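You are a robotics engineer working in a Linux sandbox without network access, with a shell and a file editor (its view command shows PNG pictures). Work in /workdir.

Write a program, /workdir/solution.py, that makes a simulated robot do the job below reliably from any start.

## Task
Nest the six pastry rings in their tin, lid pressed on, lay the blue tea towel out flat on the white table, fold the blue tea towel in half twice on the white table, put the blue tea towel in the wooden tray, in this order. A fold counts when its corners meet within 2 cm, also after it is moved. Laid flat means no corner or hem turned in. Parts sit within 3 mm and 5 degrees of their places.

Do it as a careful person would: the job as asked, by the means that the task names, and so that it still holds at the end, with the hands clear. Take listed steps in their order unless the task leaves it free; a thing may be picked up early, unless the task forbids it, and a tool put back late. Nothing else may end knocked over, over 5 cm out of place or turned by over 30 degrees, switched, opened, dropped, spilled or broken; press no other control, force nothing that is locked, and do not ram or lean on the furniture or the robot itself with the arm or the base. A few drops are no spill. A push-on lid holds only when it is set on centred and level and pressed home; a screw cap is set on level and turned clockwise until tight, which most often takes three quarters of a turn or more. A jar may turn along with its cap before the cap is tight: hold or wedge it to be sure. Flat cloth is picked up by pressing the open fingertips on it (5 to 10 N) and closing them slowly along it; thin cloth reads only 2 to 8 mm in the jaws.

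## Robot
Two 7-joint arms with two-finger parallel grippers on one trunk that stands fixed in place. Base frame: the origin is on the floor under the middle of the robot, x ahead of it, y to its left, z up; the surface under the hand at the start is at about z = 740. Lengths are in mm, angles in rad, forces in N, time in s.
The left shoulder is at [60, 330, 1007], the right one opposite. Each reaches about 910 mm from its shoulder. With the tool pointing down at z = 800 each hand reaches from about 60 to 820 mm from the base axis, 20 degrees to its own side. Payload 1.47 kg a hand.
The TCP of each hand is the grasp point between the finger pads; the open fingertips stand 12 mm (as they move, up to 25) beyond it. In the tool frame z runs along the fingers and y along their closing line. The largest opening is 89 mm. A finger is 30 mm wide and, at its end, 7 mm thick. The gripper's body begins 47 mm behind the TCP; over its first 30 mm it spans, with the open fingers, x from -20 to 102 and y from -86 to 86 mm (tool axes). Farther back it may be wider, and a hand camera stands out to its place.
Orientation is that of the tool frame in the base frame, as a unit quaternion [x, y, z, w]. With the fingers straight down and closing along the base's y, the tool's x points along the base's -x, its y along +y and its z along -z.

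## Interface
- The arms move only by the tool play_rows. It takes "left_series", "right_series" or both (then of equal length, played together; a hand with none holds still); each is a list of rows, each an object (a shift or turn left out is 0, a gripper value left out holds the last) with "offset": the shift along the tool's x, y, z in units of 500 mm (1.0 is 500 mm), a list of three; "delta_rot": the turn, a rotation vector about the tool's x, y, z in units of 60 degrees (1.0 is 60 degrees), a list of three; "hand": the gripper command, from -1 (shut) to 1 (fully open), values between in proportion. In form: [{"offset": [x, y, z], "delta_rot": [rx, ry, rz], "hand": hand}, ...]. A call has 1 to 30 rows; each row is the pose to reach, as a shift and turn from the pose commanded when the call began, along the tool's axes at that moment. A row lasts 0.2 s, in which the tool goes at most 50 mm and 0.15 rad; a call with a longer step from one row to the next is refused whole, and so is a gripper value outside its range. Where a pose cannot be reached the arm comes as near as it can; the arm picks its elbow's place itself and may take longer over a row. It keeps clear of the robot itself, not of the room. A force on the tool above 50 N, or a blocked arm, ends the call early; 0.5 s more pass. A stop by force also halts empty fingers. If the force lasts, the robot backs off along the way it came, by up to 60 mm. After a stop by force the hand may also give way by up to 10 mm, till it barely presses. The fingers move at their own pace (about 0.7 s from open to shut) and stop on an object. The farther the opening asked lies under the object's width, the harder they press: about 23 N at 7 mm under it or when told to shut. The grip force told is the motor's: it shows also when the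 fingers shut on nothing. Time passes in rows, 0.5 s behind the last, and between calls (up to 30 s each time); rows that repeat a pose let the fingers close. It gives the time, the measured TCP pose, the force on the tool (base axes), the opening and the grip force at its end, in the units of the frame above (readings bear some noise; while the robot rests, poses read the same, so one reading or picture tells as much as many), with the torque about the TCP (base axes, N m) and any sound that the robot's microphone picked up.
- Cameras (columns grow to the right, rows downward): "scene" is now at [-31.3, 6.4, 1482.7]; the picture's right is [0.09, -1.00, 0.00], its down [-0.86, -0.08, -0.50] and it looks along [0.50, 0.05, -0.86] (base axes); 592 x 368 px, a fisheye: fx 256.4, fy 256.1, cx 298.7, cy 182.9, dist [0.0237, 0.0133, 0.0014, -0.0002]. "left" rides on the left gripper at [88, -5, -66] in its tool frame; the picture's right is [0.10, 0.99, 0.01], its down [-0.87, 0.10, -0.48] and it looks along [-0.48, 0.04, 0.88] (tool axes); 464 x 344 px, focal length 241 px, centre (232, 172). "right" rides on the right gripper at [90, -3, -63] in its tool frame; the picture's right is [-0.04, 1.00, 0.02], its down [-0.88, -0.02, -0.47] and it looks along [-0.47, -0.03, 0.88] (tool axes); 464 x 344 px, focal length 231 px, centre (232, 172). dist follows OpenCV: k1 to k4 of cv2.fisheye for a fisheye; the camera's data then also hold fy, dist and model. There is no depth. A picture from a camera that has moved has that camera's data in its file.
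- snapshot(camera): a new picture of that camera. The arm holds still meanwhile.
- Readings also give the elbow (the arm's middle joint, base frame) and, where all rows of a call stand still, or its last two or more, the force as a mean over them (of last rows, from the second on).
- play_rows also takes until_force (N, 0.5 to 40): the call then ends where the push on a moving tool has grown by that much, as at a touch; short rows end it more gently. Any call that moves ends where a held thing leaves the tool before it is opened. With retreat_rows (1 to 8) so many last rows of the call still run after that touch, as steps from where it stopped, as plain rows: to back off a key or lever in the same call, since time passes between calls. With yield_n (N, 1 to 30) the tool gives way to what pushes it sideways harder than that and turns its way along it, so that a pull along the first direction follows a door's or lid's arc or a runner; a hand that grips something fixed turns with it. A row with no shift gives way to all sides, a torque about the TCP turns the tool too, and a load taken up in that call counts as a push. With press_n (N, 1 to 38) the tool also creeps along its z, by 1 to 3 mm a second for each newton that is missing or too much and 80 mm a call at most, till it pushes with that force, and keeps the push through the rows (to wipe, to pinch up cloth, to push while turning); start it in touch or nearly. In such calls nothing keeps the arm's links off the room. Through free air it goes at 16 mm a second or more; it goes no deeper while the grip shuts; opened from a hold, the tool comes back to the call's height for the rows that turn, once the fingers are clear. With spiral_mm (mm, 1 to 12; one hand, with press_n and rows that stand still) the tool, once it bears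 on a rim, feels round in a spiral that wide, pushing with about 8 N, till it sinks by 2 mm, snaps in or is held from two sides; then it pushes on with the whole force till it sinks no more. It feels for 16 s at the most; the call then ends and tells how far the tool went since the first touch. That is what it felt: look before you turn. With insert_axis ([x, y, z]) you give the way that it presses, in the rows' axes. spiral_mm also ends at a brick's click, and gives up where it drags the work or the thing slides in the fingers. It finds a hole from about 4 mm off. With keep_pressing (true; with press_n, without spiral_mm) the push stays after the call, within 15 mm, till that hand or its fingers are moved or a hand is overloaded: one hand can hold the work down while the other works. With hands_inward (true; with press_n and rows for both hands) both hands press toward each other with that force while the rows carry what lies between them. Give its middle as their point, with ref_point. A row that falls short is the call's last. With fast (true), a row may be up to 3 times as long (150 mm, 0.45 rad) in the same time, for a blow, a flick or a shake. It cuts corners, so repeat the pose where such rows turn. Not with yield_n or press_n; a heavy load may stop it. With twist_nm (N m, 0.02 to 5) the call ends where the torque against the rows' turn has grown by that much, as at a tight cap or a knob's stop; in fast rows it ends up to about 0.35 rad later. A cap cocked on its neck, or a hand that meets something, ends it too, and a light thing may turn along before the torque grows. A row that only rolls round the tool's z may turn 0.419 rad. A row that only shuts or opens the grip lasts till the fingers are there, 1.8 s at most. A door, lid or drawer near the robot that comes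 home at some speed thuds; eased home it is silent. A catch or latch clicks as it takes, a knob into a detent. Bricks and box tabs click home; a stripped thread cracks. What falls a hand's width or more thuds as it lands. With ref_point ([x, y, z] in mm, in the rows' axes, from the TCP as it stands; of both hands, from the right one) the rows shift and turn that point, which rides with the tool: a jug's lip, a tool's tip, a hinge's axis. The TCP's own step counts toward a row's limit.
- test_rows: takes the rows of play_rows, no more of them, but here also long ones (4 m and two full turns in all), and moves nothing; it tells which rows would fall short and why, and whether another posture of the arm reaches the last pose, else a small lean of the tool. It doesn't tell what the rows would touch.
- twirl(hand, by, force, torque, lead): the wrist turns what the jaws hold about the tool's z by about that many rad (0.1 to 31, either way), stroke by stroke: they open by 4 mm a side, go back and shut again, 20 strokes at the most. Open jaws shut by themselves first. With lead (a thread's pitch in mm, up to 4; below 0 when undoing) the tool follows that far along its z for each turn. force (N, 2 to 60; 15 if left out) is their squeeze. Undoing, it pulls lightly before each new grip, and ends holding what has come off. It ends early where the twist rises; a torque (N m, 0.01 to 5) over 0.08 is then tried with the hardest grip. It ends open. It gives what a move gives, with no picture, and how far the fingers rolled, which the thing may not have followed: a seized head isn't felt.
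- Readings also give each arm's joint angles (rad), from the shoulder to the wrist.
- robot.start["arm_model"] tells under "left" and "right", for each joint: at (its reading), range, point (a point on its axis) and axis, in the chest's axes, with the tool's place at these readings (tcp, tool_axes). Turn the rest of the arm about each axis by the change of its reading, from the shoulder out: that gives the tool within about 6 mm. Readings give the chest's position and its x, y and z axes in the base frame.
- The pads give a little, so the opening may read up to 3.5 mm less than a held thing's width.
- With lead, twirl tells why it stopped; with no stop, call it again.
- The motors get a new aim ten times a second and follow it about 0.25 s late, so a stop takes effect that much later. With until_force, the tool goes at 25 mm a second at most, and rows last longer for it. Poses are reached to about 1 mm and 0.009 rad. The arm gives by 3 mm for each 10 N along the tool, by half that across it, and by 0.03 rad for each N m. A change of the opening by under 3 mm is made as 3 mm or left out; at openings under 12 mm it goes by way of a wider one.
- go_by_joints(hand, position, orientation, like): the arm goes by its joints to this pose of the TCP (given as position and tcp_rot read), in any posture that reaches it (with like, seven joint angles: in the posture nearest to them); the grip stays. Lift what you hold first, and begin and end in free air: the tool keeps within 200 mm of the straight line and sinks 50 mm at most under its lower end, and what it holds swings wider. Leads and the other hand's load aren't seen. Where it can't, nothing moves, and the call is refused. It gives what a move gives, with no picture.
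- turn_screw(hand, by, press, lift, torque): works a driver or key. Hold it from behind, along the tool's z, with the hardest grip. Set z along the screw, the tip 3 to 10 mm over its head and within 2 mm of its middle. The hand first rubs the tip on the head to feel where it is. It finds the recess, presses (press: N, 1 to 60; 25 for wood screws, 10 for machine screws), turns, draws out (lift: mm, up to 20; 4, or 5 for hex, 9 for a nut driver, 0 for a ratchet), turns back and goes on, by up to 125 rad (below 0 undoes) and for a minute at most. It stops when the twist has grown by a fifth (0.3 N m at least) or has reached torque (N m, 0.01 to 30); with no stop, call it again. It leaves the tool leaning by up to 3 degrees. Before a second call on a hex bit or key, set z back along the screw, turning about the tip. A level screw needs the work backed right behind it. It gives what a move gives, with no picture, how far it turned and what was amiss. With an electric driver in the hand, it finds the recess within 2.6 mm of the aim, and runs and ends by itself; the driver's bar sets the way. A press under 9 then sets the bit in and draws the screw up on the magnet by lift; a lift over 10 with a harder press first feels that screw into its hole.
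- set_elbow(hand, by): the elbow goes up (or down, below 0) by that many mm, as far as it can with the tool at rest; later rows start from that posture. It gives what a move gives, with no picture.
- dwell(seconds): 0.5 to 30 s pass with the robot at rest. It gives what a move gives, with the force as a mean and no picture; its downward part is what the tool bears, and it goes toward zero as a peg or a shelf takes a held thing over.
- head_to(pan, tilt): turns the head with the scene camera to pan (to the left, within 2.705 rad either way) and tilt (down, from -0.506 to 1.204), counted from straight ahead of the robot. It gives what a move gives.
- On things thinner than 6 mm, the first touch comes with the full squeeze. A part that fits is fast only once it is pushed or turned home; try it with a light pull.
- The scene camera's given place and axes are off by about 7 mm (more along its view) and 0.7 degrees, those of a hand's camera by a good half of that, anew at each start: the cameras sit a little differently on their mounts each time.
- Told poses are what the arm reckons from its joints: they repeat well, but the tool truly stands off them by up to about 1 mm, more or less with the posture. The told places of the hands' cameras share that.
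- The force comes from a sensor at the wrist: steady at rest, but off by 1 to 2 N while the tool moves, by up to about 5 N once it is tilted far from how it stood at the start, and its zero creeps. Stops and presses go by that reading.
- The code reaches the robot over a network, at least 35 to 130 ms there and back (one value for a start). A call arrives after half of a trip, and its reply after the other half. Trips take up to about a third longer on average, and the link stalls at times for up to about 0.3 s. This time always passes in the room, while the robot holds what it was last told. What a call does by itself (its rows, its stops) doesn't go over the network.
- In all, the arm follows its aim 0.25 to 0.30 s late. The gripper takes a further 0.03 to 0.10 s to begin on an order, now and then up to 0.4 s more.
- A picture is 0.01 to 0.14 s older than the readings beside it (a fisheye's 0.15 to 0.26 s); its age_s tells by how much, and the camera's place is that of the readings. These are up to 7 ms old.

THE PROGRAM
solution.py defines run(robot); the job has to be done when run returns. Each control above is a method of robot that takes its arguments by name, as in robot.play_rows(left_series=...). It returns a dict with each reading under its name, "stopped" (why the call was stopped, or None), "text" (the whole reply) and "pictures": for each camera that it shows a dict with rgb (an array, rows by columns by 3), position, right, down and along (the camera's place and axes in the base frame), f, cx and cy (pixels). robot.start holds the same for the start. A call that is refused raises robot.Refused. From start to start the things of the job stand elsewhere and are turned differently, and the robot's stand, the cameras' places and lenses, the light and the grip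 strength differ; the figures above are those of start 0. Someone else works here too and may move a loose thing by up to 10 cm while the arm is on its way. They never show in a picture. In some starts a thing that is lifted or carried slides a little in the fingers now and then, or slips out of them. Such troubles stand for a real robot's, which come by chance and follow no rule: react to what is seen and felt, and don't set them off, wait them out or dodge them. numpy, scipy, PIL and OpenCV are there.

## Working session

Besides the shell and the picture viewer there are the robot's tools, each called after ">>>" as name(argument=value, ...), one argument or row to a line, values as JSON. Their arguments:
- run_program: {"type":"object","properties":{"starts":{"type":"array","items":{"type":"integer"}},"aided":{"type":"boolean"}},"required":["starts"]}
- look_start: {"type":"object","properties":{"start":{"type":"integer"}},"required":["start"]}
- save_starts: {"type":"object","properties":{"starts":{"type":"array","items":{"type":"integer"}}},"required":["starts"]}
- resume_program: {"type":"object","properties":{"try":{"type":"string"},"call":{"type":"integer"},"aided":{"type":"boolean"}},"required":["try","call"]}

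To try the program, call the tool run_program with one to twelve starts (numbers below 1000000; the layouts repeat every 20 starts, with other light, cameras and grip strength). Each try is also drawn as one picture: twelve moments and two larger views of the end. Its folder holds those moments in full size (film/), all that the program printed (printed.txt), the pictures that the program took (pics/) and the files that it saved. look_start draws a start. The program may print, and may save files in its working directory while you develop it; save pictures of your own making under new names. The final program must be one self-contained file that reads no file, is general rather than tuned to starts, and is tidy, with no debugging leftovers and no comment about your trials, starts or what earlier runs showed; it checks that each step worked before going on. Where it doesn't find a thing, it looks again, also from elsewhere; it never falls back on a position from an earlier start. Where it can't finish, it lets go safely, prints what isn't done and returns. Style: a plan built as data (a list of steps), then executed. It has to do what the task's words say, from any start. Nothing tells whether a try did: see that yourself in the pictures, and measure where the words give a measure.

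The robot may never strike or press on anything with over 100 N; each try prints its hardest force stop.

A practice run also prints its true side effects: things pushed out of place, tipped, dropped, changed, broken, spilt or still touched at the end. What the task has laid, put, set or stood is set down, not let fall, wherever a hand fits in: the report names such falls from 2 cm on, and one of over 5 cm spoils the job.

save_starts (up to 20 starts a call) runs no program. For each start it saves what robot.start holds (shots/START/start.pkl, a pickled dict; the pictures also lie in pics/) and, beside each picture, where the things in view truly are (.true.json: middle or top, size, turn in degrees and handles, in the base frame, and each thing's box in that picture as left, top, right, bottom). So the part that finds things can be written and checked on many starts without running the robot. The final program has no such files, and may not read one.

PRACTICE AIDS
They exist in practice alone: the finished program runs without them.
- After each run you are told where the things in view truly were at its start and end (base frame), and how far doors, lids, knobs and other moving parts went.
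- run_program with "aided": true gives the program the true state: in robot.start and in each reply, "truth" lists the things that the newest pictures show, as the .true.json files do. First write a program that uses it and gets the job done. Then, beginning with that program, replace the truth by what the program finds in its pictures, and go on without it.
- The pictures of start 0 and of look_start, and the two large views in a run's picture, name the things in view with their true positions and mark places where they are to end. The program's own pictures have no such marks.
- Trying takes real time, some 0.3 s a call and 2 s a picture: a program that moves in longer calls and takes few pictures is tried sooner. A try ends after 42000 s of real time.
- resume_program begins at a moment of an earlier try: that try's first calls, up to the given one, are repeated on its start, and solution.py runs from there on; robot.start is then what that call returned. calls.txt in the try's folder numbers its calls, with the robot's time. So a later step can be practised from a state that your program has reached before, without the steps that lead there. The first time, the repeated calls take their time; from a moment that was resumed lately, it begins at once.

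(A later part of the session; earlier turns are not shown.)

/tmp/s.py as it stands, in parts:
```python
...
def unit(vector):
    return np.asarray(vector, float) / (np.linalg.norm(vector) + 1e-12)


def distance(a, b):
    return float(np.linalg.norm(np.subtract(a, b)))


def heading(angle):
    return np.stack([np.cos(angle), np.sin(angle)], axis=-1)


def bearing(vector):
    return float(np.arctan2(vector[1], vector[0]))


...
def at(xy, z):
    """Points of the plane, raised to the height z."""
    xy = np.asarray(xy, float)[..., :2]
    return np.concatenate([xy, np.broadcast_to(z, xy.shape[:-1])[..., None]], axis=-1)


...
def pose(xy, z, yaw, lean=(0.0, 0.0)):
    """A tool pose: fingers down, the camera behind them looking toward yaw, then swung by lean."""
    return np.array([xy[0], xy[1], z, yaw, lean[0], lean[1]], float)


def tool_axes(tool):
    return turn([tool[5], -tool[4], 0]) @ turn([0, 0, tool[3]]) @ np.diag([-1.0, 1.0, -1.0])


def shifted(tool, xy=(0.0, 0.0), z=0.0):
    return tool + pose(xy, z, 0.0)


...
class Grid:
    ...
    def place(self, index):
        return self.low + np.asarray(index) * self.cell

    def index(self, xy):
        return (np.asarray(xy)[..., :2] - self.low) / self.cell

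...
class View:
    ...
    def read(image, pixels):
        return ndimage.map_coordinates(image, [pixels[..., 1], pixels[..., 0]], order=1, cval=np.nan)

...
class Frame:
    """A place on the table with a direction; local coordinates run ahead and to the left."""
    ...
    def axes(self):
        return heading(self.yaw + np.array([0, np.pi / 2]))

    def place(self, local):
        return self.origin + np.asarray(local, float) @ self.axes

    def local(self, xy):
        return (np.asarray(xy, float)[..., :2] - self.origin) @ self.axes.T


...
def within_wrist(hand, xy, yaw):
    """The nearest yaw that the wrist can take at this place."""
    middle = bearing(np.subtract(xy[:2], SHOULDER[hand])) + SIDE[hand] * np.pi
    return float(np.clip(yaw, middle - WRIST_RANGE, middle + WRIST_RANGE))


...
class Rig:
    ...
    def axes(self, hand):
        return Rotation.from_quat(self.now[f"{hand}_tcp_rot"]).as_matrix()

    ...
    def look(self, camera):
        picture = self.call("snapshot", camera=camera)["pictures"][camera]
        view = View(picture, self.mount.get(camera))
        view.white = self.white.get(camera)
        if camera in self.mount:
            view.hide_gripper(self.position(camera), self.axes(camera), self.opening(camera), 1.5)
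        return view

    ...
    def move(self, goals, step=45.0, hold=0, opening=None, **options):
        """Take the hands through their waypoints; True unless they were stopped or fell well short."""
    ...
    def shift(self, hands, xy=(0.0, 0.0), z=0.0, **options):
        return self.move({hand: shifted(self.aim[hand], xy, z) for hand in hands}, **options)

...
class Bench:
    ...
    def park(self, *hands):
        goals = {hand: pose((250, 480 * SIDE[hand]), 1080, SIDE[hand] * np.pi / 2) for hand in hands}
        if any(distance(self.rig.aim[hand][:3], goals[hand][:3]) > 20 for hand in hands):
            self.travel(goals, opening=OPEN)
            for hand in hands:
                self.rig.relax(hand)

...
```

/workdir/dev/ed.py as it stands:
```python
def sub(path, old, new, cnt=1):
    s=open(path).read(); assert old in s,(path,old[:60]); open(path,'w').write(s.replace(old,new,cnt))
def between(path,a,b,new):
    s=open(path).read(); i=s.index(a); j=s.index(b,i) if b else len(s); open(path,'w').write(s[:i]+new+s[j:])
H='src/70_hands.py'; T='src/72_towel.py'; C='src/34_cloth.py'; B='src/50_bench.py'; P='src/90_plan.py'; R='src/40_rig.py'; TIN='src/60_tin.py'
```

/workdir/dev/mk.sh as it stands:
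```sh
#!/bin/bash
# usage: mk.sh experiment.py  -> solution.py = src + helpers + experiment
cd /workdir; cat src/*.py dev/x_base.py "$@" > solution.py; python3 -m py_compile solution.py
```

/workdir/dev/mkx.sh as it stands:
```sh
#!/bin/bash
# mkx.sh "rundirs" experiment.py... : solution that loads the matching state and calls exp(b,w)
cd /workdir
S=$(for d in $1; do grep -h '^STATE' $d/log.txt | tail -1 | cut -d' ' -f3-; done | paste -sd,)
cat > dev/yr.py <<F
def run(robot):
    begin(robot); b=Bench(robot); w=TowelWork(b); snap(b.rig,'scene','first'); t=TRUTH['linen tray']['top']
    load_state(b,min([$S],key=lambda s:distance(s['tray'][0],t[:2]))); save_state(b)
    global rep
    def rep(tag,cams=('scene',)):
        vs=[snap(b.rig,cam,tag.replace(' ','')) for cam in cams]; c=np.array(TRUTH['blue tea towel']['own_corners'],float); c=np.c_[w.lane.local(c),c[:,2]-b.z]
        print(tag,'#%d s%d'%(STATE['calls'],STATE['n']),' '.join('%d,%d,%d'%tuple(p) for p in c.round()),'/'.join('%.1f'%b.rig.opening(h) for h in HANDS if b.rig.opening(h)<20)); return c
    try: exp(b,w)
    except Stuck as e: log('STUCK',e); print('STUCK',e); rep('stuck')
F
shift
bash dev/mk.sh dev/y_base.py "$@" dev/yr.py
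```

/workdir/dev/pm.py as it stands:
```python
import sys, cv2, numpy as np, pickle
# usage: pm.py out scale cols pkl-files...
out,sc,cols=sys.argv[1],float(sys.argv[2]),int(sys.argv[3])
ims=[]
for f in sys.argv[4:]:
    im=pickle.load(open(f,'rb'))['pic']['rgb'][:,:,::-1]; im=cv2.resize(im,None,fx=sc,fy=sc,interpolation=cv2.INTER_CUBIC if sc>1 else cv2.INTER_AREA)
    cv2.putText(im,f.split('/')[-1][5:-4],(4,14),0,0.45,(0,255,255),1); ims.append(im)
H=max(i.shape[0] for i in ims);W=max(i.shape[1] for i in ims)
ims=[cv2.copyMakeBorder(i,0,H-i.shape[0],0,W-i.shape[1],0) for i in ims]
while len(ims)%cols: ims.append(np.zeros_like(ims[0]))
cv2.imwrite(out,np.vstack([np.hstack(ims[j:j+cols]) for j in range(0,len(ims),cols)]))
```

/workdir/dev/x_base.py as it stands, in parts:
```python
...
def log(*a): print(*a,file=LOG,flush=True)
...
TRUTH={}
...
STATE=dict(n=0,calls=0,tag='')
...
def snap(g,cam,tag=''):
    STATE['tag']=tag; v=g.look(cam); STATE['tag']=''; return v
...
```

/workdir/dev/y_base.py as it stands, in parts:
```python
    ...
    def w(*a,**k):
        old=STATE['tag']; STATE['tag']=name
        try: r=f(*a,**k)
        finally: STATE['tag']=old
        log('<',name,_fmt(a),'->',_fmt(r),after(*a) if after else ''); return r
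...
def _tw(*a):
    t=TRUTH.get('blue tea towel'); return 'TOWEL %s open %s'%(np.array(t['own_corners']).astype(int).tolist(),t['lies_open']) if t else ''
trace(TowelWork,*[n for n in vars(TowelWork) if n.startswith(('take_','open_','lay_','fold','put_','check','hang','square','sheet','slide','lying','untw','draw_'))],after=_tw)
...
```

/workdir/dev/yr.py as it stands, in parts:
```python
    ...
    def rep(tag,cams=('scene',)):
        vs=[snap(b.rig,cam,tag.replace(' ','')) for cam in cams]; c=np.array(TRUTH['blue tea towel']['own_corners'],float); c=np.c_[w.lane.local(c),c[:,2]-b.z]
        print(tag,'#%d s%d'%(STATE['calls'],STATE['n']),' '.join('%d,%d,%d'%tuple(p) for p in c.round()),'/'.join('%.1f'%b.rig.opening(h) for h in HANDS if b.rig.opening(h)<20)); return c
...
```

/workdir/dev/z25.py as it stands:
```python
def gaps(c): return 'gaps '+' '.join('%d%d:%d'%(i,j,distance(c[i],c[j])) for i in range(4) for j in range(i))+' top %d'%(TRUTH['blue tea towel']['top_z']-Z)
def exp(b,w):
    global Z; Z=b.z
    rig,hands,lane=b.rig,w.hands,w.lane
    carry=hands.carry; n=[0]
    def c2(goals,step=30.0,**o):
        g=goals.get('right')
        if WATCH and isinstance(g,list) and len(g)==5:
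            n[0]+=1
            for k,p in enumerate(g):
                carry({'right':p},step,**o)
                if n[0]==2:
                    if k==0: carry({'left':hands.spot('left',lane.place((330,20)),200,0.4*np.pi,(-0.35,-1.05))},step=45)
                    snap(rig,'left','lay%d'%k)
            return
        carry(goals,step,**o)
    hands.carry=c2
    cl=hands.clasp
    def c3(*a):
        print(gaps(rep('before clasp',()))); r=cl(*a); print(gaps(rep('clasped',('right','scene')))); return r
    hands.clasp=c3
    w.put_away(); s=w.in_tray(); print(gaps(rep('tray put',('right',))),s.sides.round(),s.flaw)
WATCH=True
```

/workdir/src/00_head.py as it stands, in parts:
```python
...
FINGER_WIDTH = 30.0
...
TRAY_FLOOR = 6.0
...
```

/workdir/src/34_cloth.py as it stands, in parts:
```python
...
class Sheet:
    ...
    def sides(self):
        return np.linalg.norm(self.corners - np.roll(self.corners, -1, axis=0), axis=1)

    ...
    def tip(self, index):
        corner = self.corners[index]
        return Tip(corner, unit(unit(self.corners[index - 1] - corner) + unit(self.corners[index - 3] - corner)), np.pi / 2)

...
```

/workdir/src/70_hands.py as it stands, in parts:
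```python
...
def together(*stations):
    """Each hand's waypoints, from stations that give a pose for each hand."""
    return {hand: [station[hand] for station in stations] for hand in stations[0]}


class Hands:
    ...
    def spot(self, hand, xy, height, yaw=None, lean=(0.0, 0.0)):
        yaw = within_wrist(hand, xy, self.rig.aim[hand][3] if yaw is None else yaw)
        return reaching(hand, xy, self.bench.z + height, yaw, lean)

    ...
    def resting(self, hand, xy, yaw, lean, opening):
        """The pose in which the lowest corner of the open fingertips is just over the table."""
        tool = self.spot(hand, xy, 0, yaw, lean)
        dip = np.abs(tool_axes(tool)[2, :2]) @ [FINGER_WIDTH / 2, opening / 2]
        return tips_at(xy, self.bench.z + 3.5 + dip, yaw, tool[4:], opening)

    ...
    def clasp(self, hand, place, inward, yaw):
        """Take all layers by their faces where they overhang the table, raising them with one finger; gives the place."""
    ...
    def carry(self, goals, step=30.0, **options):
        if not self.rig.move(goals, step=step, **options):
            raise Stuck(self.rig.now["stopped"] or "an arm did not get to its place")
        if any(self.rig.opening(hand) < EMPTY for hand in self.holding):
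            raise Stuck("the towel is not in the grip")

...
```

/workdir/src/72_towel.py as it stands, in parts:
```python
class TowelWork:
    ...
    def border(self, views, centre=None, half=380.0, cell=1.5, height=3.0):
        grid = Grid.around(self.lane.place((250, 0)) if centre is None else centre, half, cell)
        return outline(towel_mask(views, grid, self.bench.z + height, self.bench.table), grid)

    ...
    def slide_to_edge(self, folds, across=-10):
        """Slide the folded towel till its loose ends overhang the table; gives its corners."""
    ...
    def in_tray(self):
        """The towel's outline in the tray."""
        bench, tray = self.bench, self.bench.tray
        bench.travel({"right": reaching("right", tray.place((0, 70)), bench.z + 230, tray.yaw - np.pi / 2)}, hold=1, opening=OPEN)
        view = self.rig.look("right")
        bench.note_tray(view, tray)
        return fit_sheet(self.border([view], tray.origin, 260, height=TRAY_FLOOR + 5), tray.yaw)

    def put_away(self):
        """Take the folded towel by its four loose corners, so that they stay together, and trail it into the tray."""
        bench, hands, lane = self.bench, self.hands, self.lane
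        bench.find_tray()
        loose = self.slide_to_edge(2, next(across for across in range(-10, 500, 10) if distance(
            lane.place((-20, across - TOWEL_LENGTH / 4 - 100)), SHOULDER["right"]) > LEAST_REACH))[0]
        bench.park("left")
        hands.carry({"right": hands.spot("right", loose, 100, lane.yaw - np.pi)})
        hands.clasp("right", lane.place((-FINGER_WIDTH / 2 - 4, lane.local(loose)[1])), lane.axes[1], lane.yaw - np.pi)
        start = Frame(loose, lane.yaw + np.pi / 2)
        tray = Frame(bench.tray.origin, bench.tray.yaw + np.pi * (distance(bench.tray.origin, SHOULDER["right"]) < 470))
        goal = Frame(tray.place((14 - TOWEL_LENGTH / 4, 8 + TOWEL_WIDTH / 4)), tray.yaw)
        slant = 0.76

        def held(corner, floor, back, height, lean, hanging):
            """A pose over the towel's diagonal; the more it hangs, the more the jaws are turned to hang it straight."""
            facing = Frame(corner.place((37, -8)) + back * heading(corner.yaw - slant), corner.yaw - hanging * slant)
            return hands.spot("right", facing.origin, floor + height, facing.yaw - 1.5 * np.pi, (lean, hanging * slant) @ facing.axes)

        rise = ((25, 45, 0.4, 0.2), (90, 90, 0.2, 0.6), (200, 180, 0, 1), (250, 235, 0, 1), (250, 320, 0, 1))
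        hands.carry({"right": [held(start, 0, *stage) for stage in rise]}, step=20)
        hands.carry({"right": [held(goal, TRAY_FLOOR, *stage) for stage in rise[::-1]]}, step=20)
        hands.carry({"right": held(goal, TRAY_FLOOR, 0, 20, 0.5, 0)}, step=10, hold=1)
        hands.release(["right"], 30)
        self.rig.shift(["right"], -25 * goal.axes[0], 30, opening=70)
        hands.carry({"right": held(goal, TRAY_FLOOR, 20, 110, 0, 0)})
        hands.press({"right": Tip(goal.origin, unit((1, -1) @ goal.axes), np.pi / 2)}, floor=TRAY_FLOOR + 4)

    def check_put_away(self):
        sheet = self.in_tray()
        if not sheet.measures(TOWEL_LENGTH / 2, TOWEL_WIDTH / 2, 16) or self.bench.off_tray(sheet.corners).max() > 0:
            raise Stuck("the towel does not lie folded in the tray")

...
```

View /workdir/view/a.png

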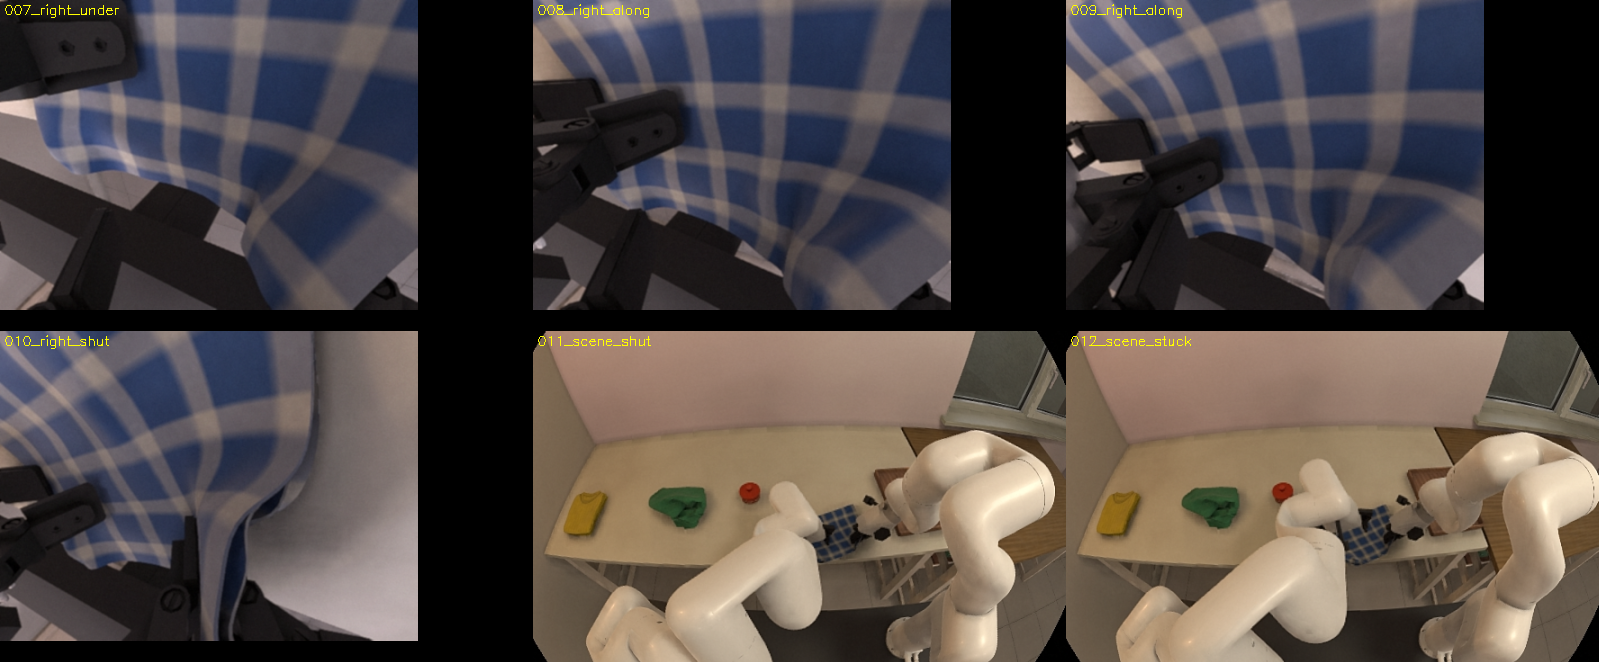

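```bash
cd /workdir && tail -12 runs/088_start66/log.txt | cut -c1-330 | head -8; cat > dev/z28.py <<'E'
def gaps(c): return 'gaps '+' '.join('%d'%(distance(c[i],c[j])) for i in range(4) for j in range(i))+' top %d'%(TRUTH['blue tea towel']['top_z']-Z)
def exp(b,w):
    global Z; Z=b.z
    rig,hands,lane,tray=b.rig,w.hands,w.lane,b.tray; R=lambda t,c=('left',): print(gaps(rep(t,c)))
    loose=w.slide_to_edge(2)[0]; b.park('left')
    hands.carry({"right": hands.spot("right", loose, 100, lane.yaw - np.pi)})
    hands.clasp("right", lane.place((-FINGER_WIDTH / 2 - 4, lane.local(loose)[1])), lane.axes[1], lane.yaw - np.pi); print('clasped call',STATE['calls'],loose)
    start = Frame(loose, lane.yaw + np.pi / 2); slant=0.76
    def held(corner, floor, back, height, lean, hanging, tilt=0.76):
        facing = Frame(corner.place((37, -8)) + back * heading(corner.yaw - slant), corner.yaw - hanging * slant)
        return hands.spot("right", facing.origin, floor + height, facing.yaw - 1.5 * np.pi, (lean, hanging * tilt) @ facing.axes)
    rise = ((25, 45, 0.4, 0.2), (90, 90, 0.2, 0.6), (200, 180, 0, 1), (250, 235, 0, 1), (250, 320, 0, 1))
    for k,st in enumerate(rise):
        hands.carry({"right": held(start, 0, *st)}, step=20)
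        if k: snap(rig,'right','rise%d'%k)
    for name,lean,tilt in (('back',0.6,0.76),('tilt4',0,0.4),('tilt11',0,1.1),('fwd',-0.5,0.76),('again',0,0.76)):
        hands.carry({"right": held(start, 0, 250,320,lean,1,tilt)}, step=20); snap(rig,'right','h'+name)
E
bash dev/mkx.sh runs/083_start66 dev/z28.py
```

```text
right_wrist_tor  ('l', [385.3, -74.2, 818.4], [0.1, -0.1, -1.4], 88.4)
  #36 set_ 0 {'hand': 'right', 'by': 200} t=892 real 7.7  REACH bow: [138.8, -277.1, 1289.0]
right hand out of reach, approached as far as the arm can: row 1
chest position: [-0.3, -0.1, 1006.9]
chest axes: [[1.0, 0.0, 0.0001], [0.0, 1.0, -0.0001], [-0.0001, 0.0001, 1.0]]
head pan, tilt: [-0.0  ('r', [392.1, -214.8, 762.8], [0.4, 1.0, 5.4], 4.4)
  #37 play 30  t=893 real 5.4  REACH _elbow: [-21.1, 87.0, 1157.9]
left hand out of reach, approached as far as the arm can: row 1 (row 1: joint 7 at its end (1 is at the shoulder); short by 25.0 mm and 0.035 rad)
```

>>> resume_program(
  try="083_start66",
  call=456,
  aided=true,
)

```text
start 66: the program ran to its end; ended at 891 s after 37 calls; force stops 0; side effects: blue towel is still touched; picture: runs/089_start66/film.png
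truly, at the start (base frame, mm): smallest pastry ring middle [514.0, 11.0, 746.0], turned -112.0 degrees; very small pastry ring middle [350.0, -40.0, 746.0], turned 173.0 degrees; small pastry ring middle [498.0, 70.0, 746.0], turned 92.0 degrees; medium pastry ring middle [409.0, -85.0, 746.0], turned -74.0 degrees; large pastry ring middle [422.0, 224.0, 746.0], turned 102.0 degrees; largest pastry ring middle [460.0, -293.0, 746.0], turned -87.0 degrees; tin lid middle [395.0, -221.0, 745.0], turned 124.0 degrees; blue tea towel middle [559.0, -82.0, 749.0], its own corners [[662.0, 38.0, 738.0], [672.0, -48.0, 742.0], [463.0, -189.0, 732.0], [492.0, -92.0, 757.0]], 23% lying open; white table top [652.0, 254.0, 731.0], turned -87.0 degrees; linen tray top [564.0, -463.0, 737.0], turned -83.0 degrees; ring tin middle [575.0, 147.0, 750.0], turned -67.0 degrees; green t-shirt middle [533.0, 428.0, 759.0], its own corners (two of the hem, then the upper outer ends) [[587.0, 373.0, 733.0], [497.0, 405.0, 732.0], [593.0, 491.0, 732.0], [579.0, 447.0, 767.0]], the middle of its top edge [568.0, 455.0, 760.0], 22% lying open; wooden tray middle [564.0, -463.0, 746.0], turned -83.0 degrees
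truly, at the end (base frame, mm): tin lid middle [578.0, 147.0, 775.0], turned 124.0 degrees; blue tea towel middle [484.0, -18.0, 943.0], its own corners [[512.0, -40.0, 1084.0], [507.0, -43.0, 1060.0], [505.0, -36.0, 1071.0], [507.0, -41.0, 1081.0]], 9% lying open; white table top [652.0, 254.0, 731.0], turned -87.0 degrees; linen tray top [564.0, -463.0, 737.0], turned -83.0 degrees; ring tin middle [578.0, 147.0, 750.0], turned -66.0 degrees; green t-shirt middle [533.0, 428.0, 759.0], its own corners (two of the hem, then the upper outer ends) [[587.0, 373.0, 733.0], [497.0, 405.0, 732.0], [593.0, 491.0, 732.0], [579.0, 447.0, 767.0]], the middle of its top edge [568.0, 455.0, 760.0], 22% lying open
clasped call 18 [ 310.29633523 -240.84290718]
```

```bash
cd /workdir && d=$(ls -d runs/089*) && grep "!" $d/log.txt; python3 dev/pm.py view/a.png 0.9 3 $(ls $d/snap*.pkl | grep "rise\|_h\|stuck")
```

```text
(no output)
```

View /workdir/view/a.png

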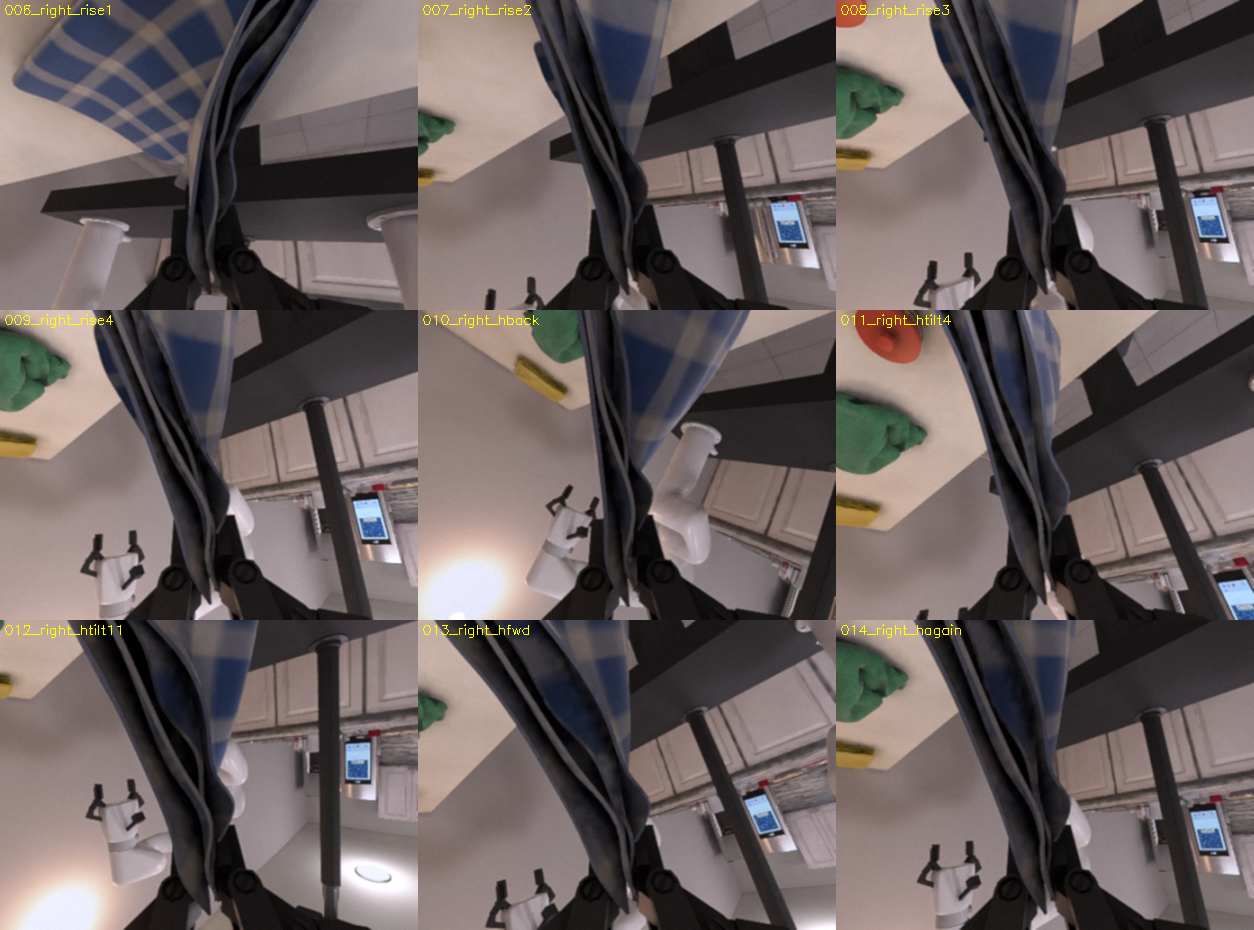

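```bash
cd /workdir && python3 - <<'E'
s=open('dev/z28.py').read()
i=s.index("    for k,st in enumerate(rise):")
s=s[:i]+'''    def eye(p,t,tag):
        # left camera at lane point p (depth, across, height) looking at t
        P=at(lane.place(p[:2]),b.z+p[2]); d=unit(at(lane.place(t[:2]),b.z+t[2])-P); yaw=bearing(d[:2])%(2*np.pi); lean=(np.arccos(-d[2])-0.5+0.15)*heading(yaw)
        tool=pose(P,P[2],within_wrist('left',P,yaw),lean); tool[:3]-=tool_axes(tool)@[88,0,-66]
        hands.carry({'left':tool},step=45,hold=1); snap(rig,'left',tag)
    hands.carry({"right": [held(start, 0, *st) for st in rise]}, step=20)
    goal=Frame(lane.place((100,-20)),lane.yaw); c=lane.local(goal.place((37,-8))+250*heading(goal.yaw-slant))
    hands.carry({"right": held(goal, 0, *rise[-1])}, step=20)
    eye((c[0]-170,c[1]+230,330),(*c,170),'hfront'); eye((c[0]+150,c[1]+230,330),(*c,170),'hside')
    for k,st in enumerate(((250,235,0,1),(200,180,0,1),(150,140,0.1,0.8),(90,90,0.2,0.6),(25,45,0.4,0.2))):
        hands.carry({"right": held(goal, 0, *st)}, step=20); eye((c[0]+100,c[1]+260,230),(c[0]-20,c[1]+40,60),'hlay%d'%k)
        if k in(0,2): snap(rig,'scene','hlay')
'''
open('dev/z28.py','w').write(s)
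E
bash dev/mkx.sh runs/083_start66 dev/z28.py
```

```text
(no output)
```

>>> resume_program(
  try="083_start66",
  call=456,
  aided=true,
)

```text
start 66: the program ran to its end; ended at 899 s after 31 calls; force stops 0; side effects: blue towel is still touched; picture: runs/090_start66/film.png
truly, at the start (base frame, mm): smallest pastry ring middle [514.0, 11.0, 746.0], turned -112.0 degrees; very small pastry ring middle [350.0, -40.0, 746.0], turned 173.0 degrees; small pastry ring middle [498.0, 70.0, 746.0], turned 92.0 degrees; medium pastry ring middle [409.0, -85.0, 746.0], turned -74.0 degrees; large pastry ring middle [422.0, 224.0, 746.0], turned 102.0 degrees; largest pastry ring middle [460.0, -293.0, 746.0], turned -87.0 degrees; tin lid middle [395.0, -221.0, 745.0], turned 124.0 degrees; blue tea towel middle [559.0, -82.0, 749.0], its own corners [[662.0, 38.0, 738.0], [672.0, -48.0, 742.0], [463.0, -189.0, 732.0], [492.0, -92.0, 757.0]], 23% lying open; white table top [652.0, 254.0, 731.0], turned -87.0 degrees; linen tray top [564.0, -463.0, 737.0], turned -83.0 degrees; ring tin middle [575.0, 147.0, 750.0], turned -67.0 degrees; green t-shirt middle [533.0, 428.0, 759.0], its own corners (two of the hem, then the upper outer ends) [[587.0, 373.0, 733.0], [497.0, 405.0, 732.0], [593.0, 491.0, 732.0], [579.0, 447.0, 767.0]], the middle of its top edge [568.0, 455.0, 760.0], 22% lying open; wooden tray middle [564.0, -463.0, 746.0], turned -83.0 degrees
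truly, at the end (base frame, mm): tin lid middle [578.0, 147.0, 775.0], turned 124.0 degrees; blue tea towel middle [655.0, -305.0, 940.0], its own corners [[627.0, -334.0, 1079.0], [621.0, -327.0, 1058.0], [633.0, -324.0, 1069.0], [631.0, -326.0, 1080.0]], 9% lying open; white table top [652.0, 254.0, 731.0], turned -87.0 degrees; linen tray top [564.0, -463.0, 737.0], turned -83.0 degrees; wooden tray middle [564.0, -463.0, 746.0], turned -83.0 degrees
clasped call 20 [ 310.53584923 -241.89536651]
STUCK an arm did not get to its place
stuck #31 s7 288,-233,348 282,-225,327 294,-223,338 292,-225,349 4.1
```

```bash
cd /workdir && d=$(ls -d runs/090*) && grep "!" $d/log.txt; python3 dev/pm.py view/a.png 0.9 3 $(ls $d/snap*.pkl | grep "left_h\|stuck")
```

```text
  ! clearance 89 slack -163
```

View /workdir/view/a.png

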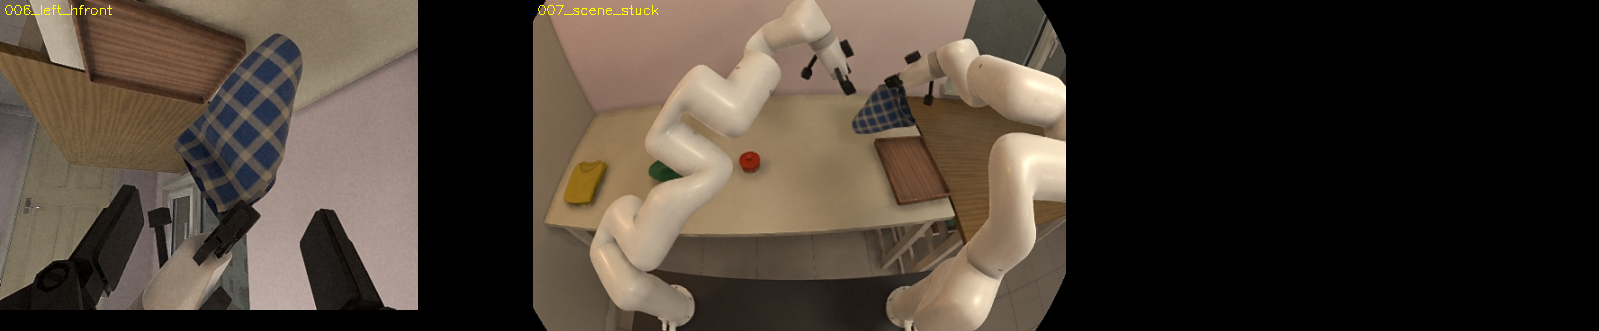

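```bash
cd /workdir && python3 - <<'E'
exec(open('dev/ed.py').read())
between(T,"        def held(corner, floor, back,","        hands.carry({\"right\": held(goal, TRAY_FLOOR, 0, 20",'''        def held(corner, floor, back, height, lean, hanging, twist=0.0):
            """A pose over the towel's diagonal; the more it hangs, the more the jaws are tilted to hang it straight."""
            facing = Frame(corner.place((37, -8)) + back * heading(corner.yaw - slant), corner.yaw - hanging * twist)
            return hands.spot("right", facing.origin, floor + height, facing.yaw - 1.5 * np.pi, (lean, hanging * slant) @ facing.axes)

        rise = ((25, 45, 0.4, 0.2), (90, 90, 0.2, 0.6), (200, 180, 0, 1), (250, 235, 0, 1), (250, 320, 0, 1))
        fall = ((280, 310, 0, 1), (260, 240, 0, 1), (200, 180, 0, 1), (90, 90, 0.2, 0.6), (25, 45, 0.4, 0.2))
        hands.carry({"right": [held(start, 0, *stage, slant) for stage in rise]}, step=20)
        hands.carry({"right": [held(goal, TRAY_FLOOR, *stage) for stage in fall]}, step=20)
''')
sub('dev/z25.py',"hands.spot('left',lane.place((330,20)),200,0.4*np.pi,(-0.35,-1.05))","hands.spot('left',b.tray.place((0,290)),120,1.55*np.pi,(0.1,-0.6))")
E
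bash dev/mkx.sh runs/083_start66 dev/z25.py
```

```text
(no output)
```

>>> resume_program(
  try="083_start66",
  call=456,
  aided=true,
)

```text
start 66: the program ran to its end; ended at 933 s after 52 calls; force stops 0; side effects: none; picture: runs/091_start66/film.png
truly, at the start (base frame, mm): smallest pastry ring middle [514.0, 11.0, 746.0], turned -112.0 degrees; very small pastry ring middle [350.0, -40.0, 746.0], turned 173.0 degrees; small pastry ring middle [498.0, 70.0, 746.0], turned 92.0 degrees; medium pastry ring middle [409.0, -85.0, 746.0], turned -74.0 degrees; large pastry ring middle [422.0, 224.0, 746.0], turned 102.0 degrees; largest pastry ring middle [460.0, -293.0, 746.0], turned -87.0 degrees; tin lid middle [395.0, -221.0, 745.0], turned 124.0 degrees; blue tea towel middle [559.0, -82.0, 749.0], its own corners [[662.0, 38.0, 738.0], [672.0, -48.0, 742.0], [463.0, -189.0, 732.0], [492.0, -92.0, 757.0]], 23% lying open; white table top [652.0, 254.0, 731.0], turned -87.0 degrees; linen tray top [564.0, -463.0, 737.0], turned -83.0 degrees; ring tin middle [575.0, 147.0, 750.0], turned -67.0 degrees; green t-shirt middle [533.0, 428.0, 759.0], its own corners (two of the hem, then the upper outer ends) [[587.0, 373.0, 733.0], [497.0, 405.0, 732.0], [593.0, 491.0, 732.0], [579.0, 447.0, 767.0]], the middle of its top edge [568.0, 455.0, 760.0], 22% lying open; wooden tray middle [564.0, -463.0, 746.0], turned -83.0 degrees
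truly, at the end (base frame, mm): blue tea towel middle [551.0, -443.0, 746.0], its own corners [[427.0, -384.0, 745.0], [437.0, -393.0, 738.0], [438.0, -384.0, 740.0], [429.0, -383.0, 739.0]], 23% lying open; linen tray top [563.0, -460.0, 737.0], turned -84.0 degrees; wooden tray middle [563.0, -460.0, 746.0], turned -84.0 degrees
before clasp #18 s7 -30,-123,5 -9,-128,3 -20,-121,3 -27,-125,2 
gaps 10:21 20:10 21:12 30:4 31:18 32:8 top 27
clasped #25 s9 -9,-113,55 6,-113,31 -2,-108,43 -7,-113,51 4.4
gaps 10:28 20:14 21:14 30:4 31:23 32:10 top 54
tray put #52 s16 85,-269,14 95,-278,7 96,-269,9 87,-268,8 
gaps 10:15 20:12 21:9 30:6 31:12 32:9 top 44 [222. 144. 233. 189.] 23.354524205296944
```

```bash
cd /workdir && d=$(ls -d runs/091*) && grep "!" $d/log.txt; python3 dev/pm.py view/a.png 0.9 3 $d/snap*lay?.pkl $d/snap*trayput.pkl; python3 -c "
import cv2; cv2.imwrite('view/a.png',cv2.imread('view/a.png')[::-1,::-1])"
```

```text
(no output)
```

View /workdir/view/a.png

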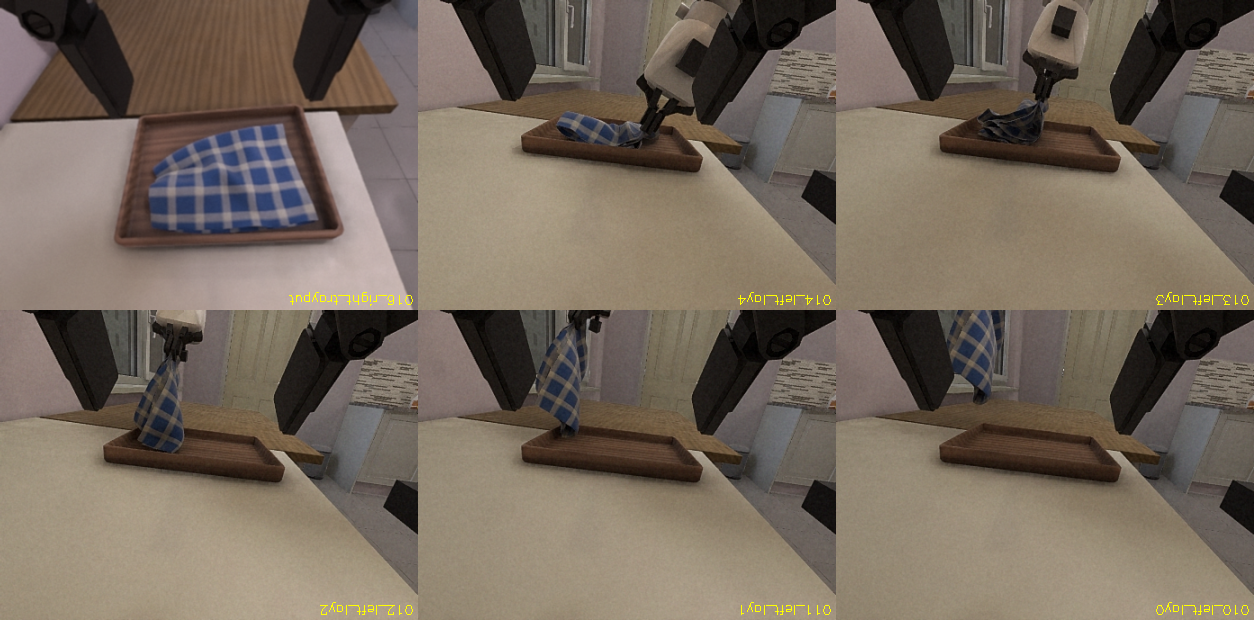

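```bash
cd /workdir && python3 - <<'E'
exec(open('dev/ed.py').read())
sub(T,"fall = ((280, 310, 0, 1), (260, 240, 0, 1), (200, 180, 0, 1), (90, 90, 0.2, 0.6), (25, 45, 0.4, 0.2))","fall = ((275, 305, 0.3, 1), (260, 245, 0.4, 1), (160, 205, 0.5, 0.9), (80, 115, 0.5, 0.6), (25, 45, 0.5, 0.2))")
sub(T,"twist=0.0","twist=0.4")
E
bash dev/mkx.sh runs/083_start66 dev/z25.py; cat > dev/v25.sh <<'E'
cd /workdir; d=$(ls -d runs/* | tail -1); grep "!" $d/log.txt; python3 dev/pm.py view/a.png 0.8 3 $(ls -r $d/snap*lay?.pkl $d/snap*trayput.pkl); python3 -c "
import cv2; cv2.imwrite('view/a.png',cv2.imread('view/a.png')[::-1,::-1])"
E
```

```text
(no output)
```

>>> resume_program(
  try="083_start66",
  call=456,
  aided=true,
)

```text
start 66: the program ran to its end; ended at 933 s after 52 calls; force stops 0; side effects: none; picture: runs/092_start66/film.png
truly, at the start (base frame, mm): smallest pastry ring middle [514.0, 11.0, 746.0], turned -112.0 degrees; very small pastry ring middle [350.0, -40.0, 746.0], turned 173.0 degrees; small pastry ring middle [498.0, 70.0, 746.0], turned 92.0 degrees; medium pastry ring middle [409.0, -85.0, 746.0], turned -74.0 degrees; large pastry ring middle [422.0, 224.0, 746.0], turned 102.0 degrees; largest pastry ring middle [460.0, -293.0, 746.0], turned -87.0 degrees; tin lid middle [395.0, -221.0, 745.0], turned 124.0 degrees; blue tea towel middle [559.0, -82.0, 749.0], its own corners [[662.0, 38.0, 738.0], [672.0, -48.0, 742.0], [463.0, -189.0, 732.0], [492.0, -92.0, 757.0]], 23% lying open; white table top [652.0, 254.0, 731.0], turned -87.0 degrees; linen tray top [564.0, -463.0, 737.0], turned -83.0 degrees; ring tin middle [575.0, 147.0, 750.0], turned -67.0 degrees; green t-shirt middle [533.0, 428.0, 759.0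], its own corners (two of the hem, then the upper outer ends) [[587.0, 373.0, 733.0], [497.0, 405.0, 732.0], [593.0, 491.0, 732.0], [579.0, 447.0, 767.0]], the middle of its top edge [568.0, 455.0, 760.0], 22% lying open; wooden tray middle [564.0, -463.0, 746.0], turned -83.0 degrees
truly, at the end (base frame, mm): blue tea towel middle [550.0, -447.0, 747.0], its own corners [[439.0, -385.0, 747.0], [443.0, -393.0, 740.0], [446.0, -386.0, 741.0], [440.0, -383.0, 742.0]], 20% lying open; linen tray top [564.0, -463.0, 737.0], turned -83.0 degrees; wooden tray middle [564.0, -463.0, 746.0], turned -83.0 degrees
before clasp #18 s7 -29,-122,6 -8,-127,3 -19,-121,3 -26,-124,2 
gaps 10:21 20:10 21:12 30:5 31:18 32:8 top 27
clasped #25 s9 -11,-111,53 8,-112,37 -4,-107,41 -8,-112,50 4.1
gaps 10:24 20:14 21:13 30:4 31:20 32:11 top 52
tray put #52 s16 97,-269,16 101,-277,9 104,-270,10 98,-267,11 
gaps 10:11 20:9 21:7 30:5 31:10 32:6 top 53 [210. 135. 212. 184.] 37.153870142682074
```

```bash
bash /workdir/dev/v25.sh
```

```text
(no output)
```

View /workdir/view/a.png

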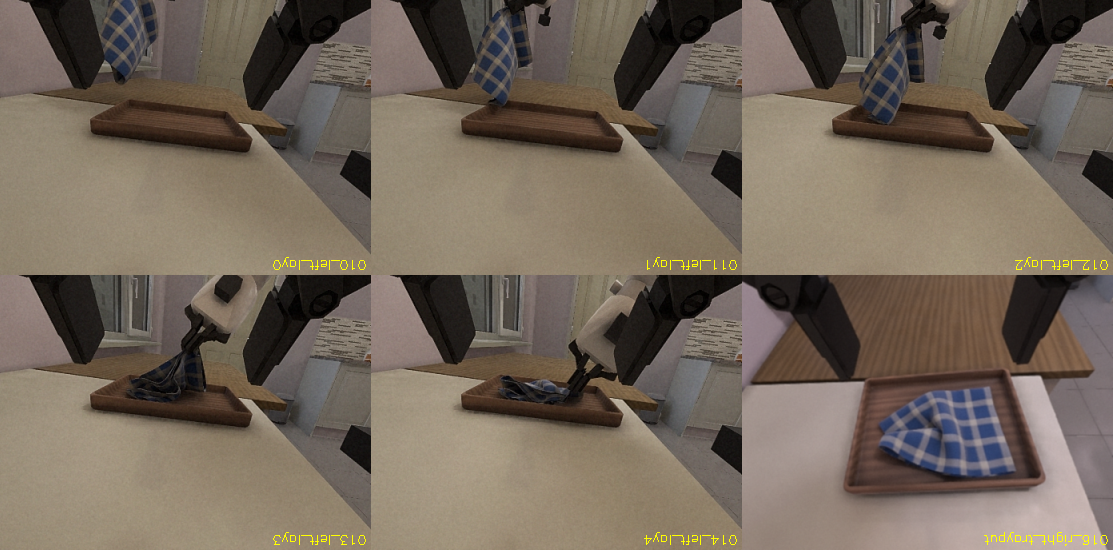

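```bash
cd /workdir && python3 - <<'E'
exec(open('dev/ed.py').read())
s=open('src_bak083/72_towel.py').read(); a="    def put_away(self):"; b="    def check_put_away"
between(T,a,b,s[s.index(a):s.index(b)])
E
cat > dev/z29.py <<'E'
def gaps(c): return 'gaps '+' '.join('%d'%(distance(c[i],c[j])) for i in range(4) for j in range(i))+' top %d open %s'%(TRUTH['blue tea towel']['top_z']-Z,TRUTH['blue tea towel']['lies_open'])
def exp(b,w):
    global Z; Z=b.z
    rig,hands,lane=b.rig,w.hands,w.lane
    w.put_away()
    def see():
        s=w.in_tray(); print(gaps(rep('trayput',('right',))),s.sides.round(),round(s.flaw),b.tray.local(s.corners).round().tolist()); return s
    for i,target in ((1,(128,-100)),(2,(128,100)),(1,(120,-90))):
        s=see(); tip=s.tip(i); p=tip.place+35*tip.inward; q=p+b.tray.place(target)-tip.place; yaw=b.tray.yaw-np.pi/2
        pr=lambda p,h=2.0:{'right':shifted(hands.resting('right',p,yaw,(0.0,0.0),0),z=TRAY_FLOOR+3+h)}
        hands.carry(together(pr(p,70),pr(p,5)),opening=0)
        rig.move(together(*[pr(p)]*6,pr(q),pr(q)),step=8,press_n=4); rig.shift(['right'],z=70)
    see()
E
bash dev/mkx.sh runs/083_start66 dev/z29.py
```

```text
(no output)
```

>>> resume_program(
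  try="083_start66",
  call=456,
  aided=true,
)

```text
start 66: the program ran to its end; ended at 948 s after 55 calls; force stops 0; side effects: none; picture: runs/093_start66/film.png
truly, at the start (base frame, mm): smallest pastry ring middle [514.0, 11.0, 746.0], turned -112.0 degrees; very small pastry ring middle [350.0, -40.0, 746.0], turned 173.0 degrees; small pastry ring middle [498.0, 70.0, 746.0], turned 92.0 degrees; medium pastry ring middle [409.0, -85.0, 746.0], turned -74.0 degrees; large pastry ring middle [422.0, 224.0, 746.0], turned 102.0 degrees; largest pastry ring middle [460.0, -293.0, 746.0], turned -87.0 degrees; tin lid middle [395.0, -221.0, 745.0], turned 124.0 degrees; blue tea towel middle [559.0, -82.0, 749.0], its own corners [[662.0, 38.0, 738.0], [672.0, -48.0, 742.0], [463.0, -189.0, 732.0], [492.0, -92.0, 757.0]], 23% lying open; white table top [652.0, 254.0, 731.0], turned -87.0 degrees; linen tray top [564.0, -463.0, 737.0], turned -83.0 degrees; ring tin middle [575.0, 147.0, 750.0], turned -67.0 degrees; green t-shirt middle [533.0, 428.0, 759.0], its own corners (two of the hem, then the upper outer ends) [[587.0, 373.0, 733.0], [497.0, 405.0, 732.0], [593.0, 491.0, 732.0], [579.0, 447.0, 767.0]], the middle of its top edge [568.0, 455.0, 760.0], 22% lying open; wooden tray middle [564.0, -463.0, 746.0], turned -83.0 degrees
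truly, at the end (base frame, mm): tin lid middle [578.0, 147.0, 775.0], turned 124.0 degrees; blue tea towel middle [570.0, -446.0, 741.0], its own corners [[444.0, -382.0, 746.0], [454.0, -391.0, 738.0], [452.0, -382.0, 740.0], [446.0, -380.0, 740.0]], 26% lying open; white table top [652.0, 254.0, 731.0], turned -87.0 degrees; linen tray top [563.0, -461.0, 737.0], turned -84.0 degrees; wooden tray middle [563.0, -461.0, 746.0], turned -84.0 degrees; green t-shirt middle [533.0, 428.0, 759.0], its own corners (two of the hem, then the upper outer ends) [[587.0, 373.0, 733.0], [497.0, 405.0, 732.0], [593.0, 491.0, 732.0], [579.0, 447.0, 767.0]], the middle of its top edge [568.0, 455.0, 760.0], 22% lying open
trayput #37 s9 85,-276,15 94,-285,7 93,-276,9 86,-274,10 
gaps 15 10 9 5 13 7 top 37 open 0.25 [234. 150. 235. 186.] 11 [[-100.0, -102.0], [130.0, -54.0], [104.0, 94.0], [-131.0, 81.0]]
trayput #43 s11 109,-271,15 115,-280,7 116,-271,9 110,-269,11 
gaps 13 9 9 4 13 6 top 36 open 0.25 [239. 156. 236. 185.] 13 [[-111.0, -104.0], [128.0, -94.0], [132.0, 62.0], [-104.0, 81.0]]
trayput #49 s13 102,-268,15 111,-277,7 110,-268,9 104,-267,9 
gaps 15 9 9 6 12 6 top 23 open 0.26 [236. 170. 234. 181.] 10 [[-98.0, -93.0], [138.0, -78.0], [124.0, 91.0], [-110.0, 87.0]]
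trayput #55 s15 102,-267,15 112,-277,7 110,-268,9 104,-266,9 
gaps 15 9 9 6 13 6 top 23 open 0.26 [228. 175. 236. 179.] 7 [[-99.0, -94.0], [128.0, -83.0], [126.0, 91.0], [-110.0, 85.0]]
```

```bash
cd /workdir; d=$(ls -d runs/* | tail -1); grep "!" $d/log.txt; python3 dev/pm.py view/a.png 0.8 4 $d/snap*trayput.pkl
```

```text
(no output)
```

View /workdir/view/a.png

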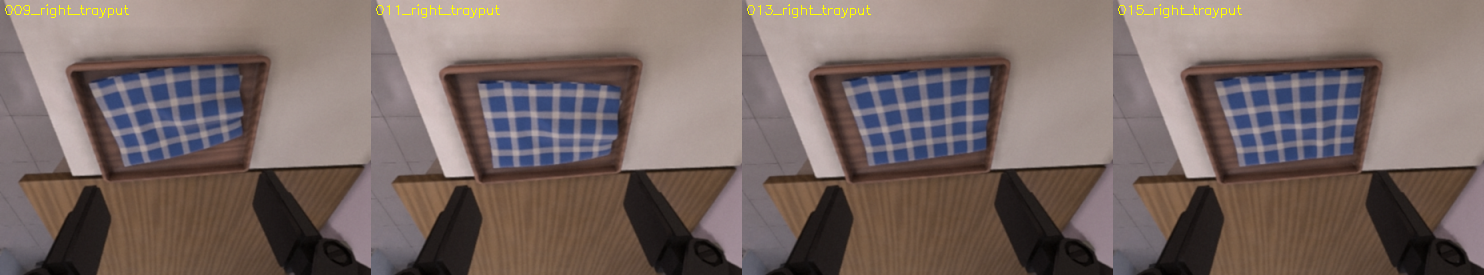

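```bash
cd /workdir && cp src/72_towel.py /tmp/72_keep.py && python3 - <<'E'
exec(open('dev/ed.py').read())
sub(T,'for stage in rise[::-1]]}, step=20)','for stage in ((275, 305, 0.3, 1), (260, 245, 0.4, 1), (160, 205, 0.5, 0.9), (80, 115, 0.5, 0.6), (25, 45, 0.5, 0.2))]}, step=20)')
sub(T,"corner.yaw - hanging * slant)","corner.yaw - hanging * (0.4 if floor else slant))")
s=open('dev/z29.py').read()
s=s[:s.index("    def see")]+'''    def see():
        s=w.in_tray(); print(gaps(rep('trayput',('right',))),s.sides.round(),round(s.flaw)); return w.border([rig.look('right')], b.tray.origin, 260, height=TRAY_FLOOR + 5)
    for sg in ((1,-1),(1,1),(-1,-1),(1,-1),(1,1)):
        bd=see(); tip=bd[(bd@(sg@b.tray.axes)).argmax()]; p=tip+28*unit(bd.mean(0)-tip); q=b.tray.place(np.multiply(sg,(104,78))); yaw=b.tray.yaw-np.pi/2
        pr=lambda p,h=2.0:{'right':shifted(hands.resting('right',p,yaw,(0.0,0.0),0),z=TRAY_FLOOR+3+h)}
        hands.carry(together(pr(p,70),pr(p,5)),opening=0)
        rig.move(together(*[pr(p)]*6,pr(q),pr(q)),step=8,press_n=4); rig.shift(['right'],z=70)
    see()
'''
open('dev/z29.py','w').write(s)
E
bash dev/mkx.sh runs/083_start66 dev/z29.py && cp /tmp/72_keep.py src/72_towel.py
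```

```text
(no output)
```

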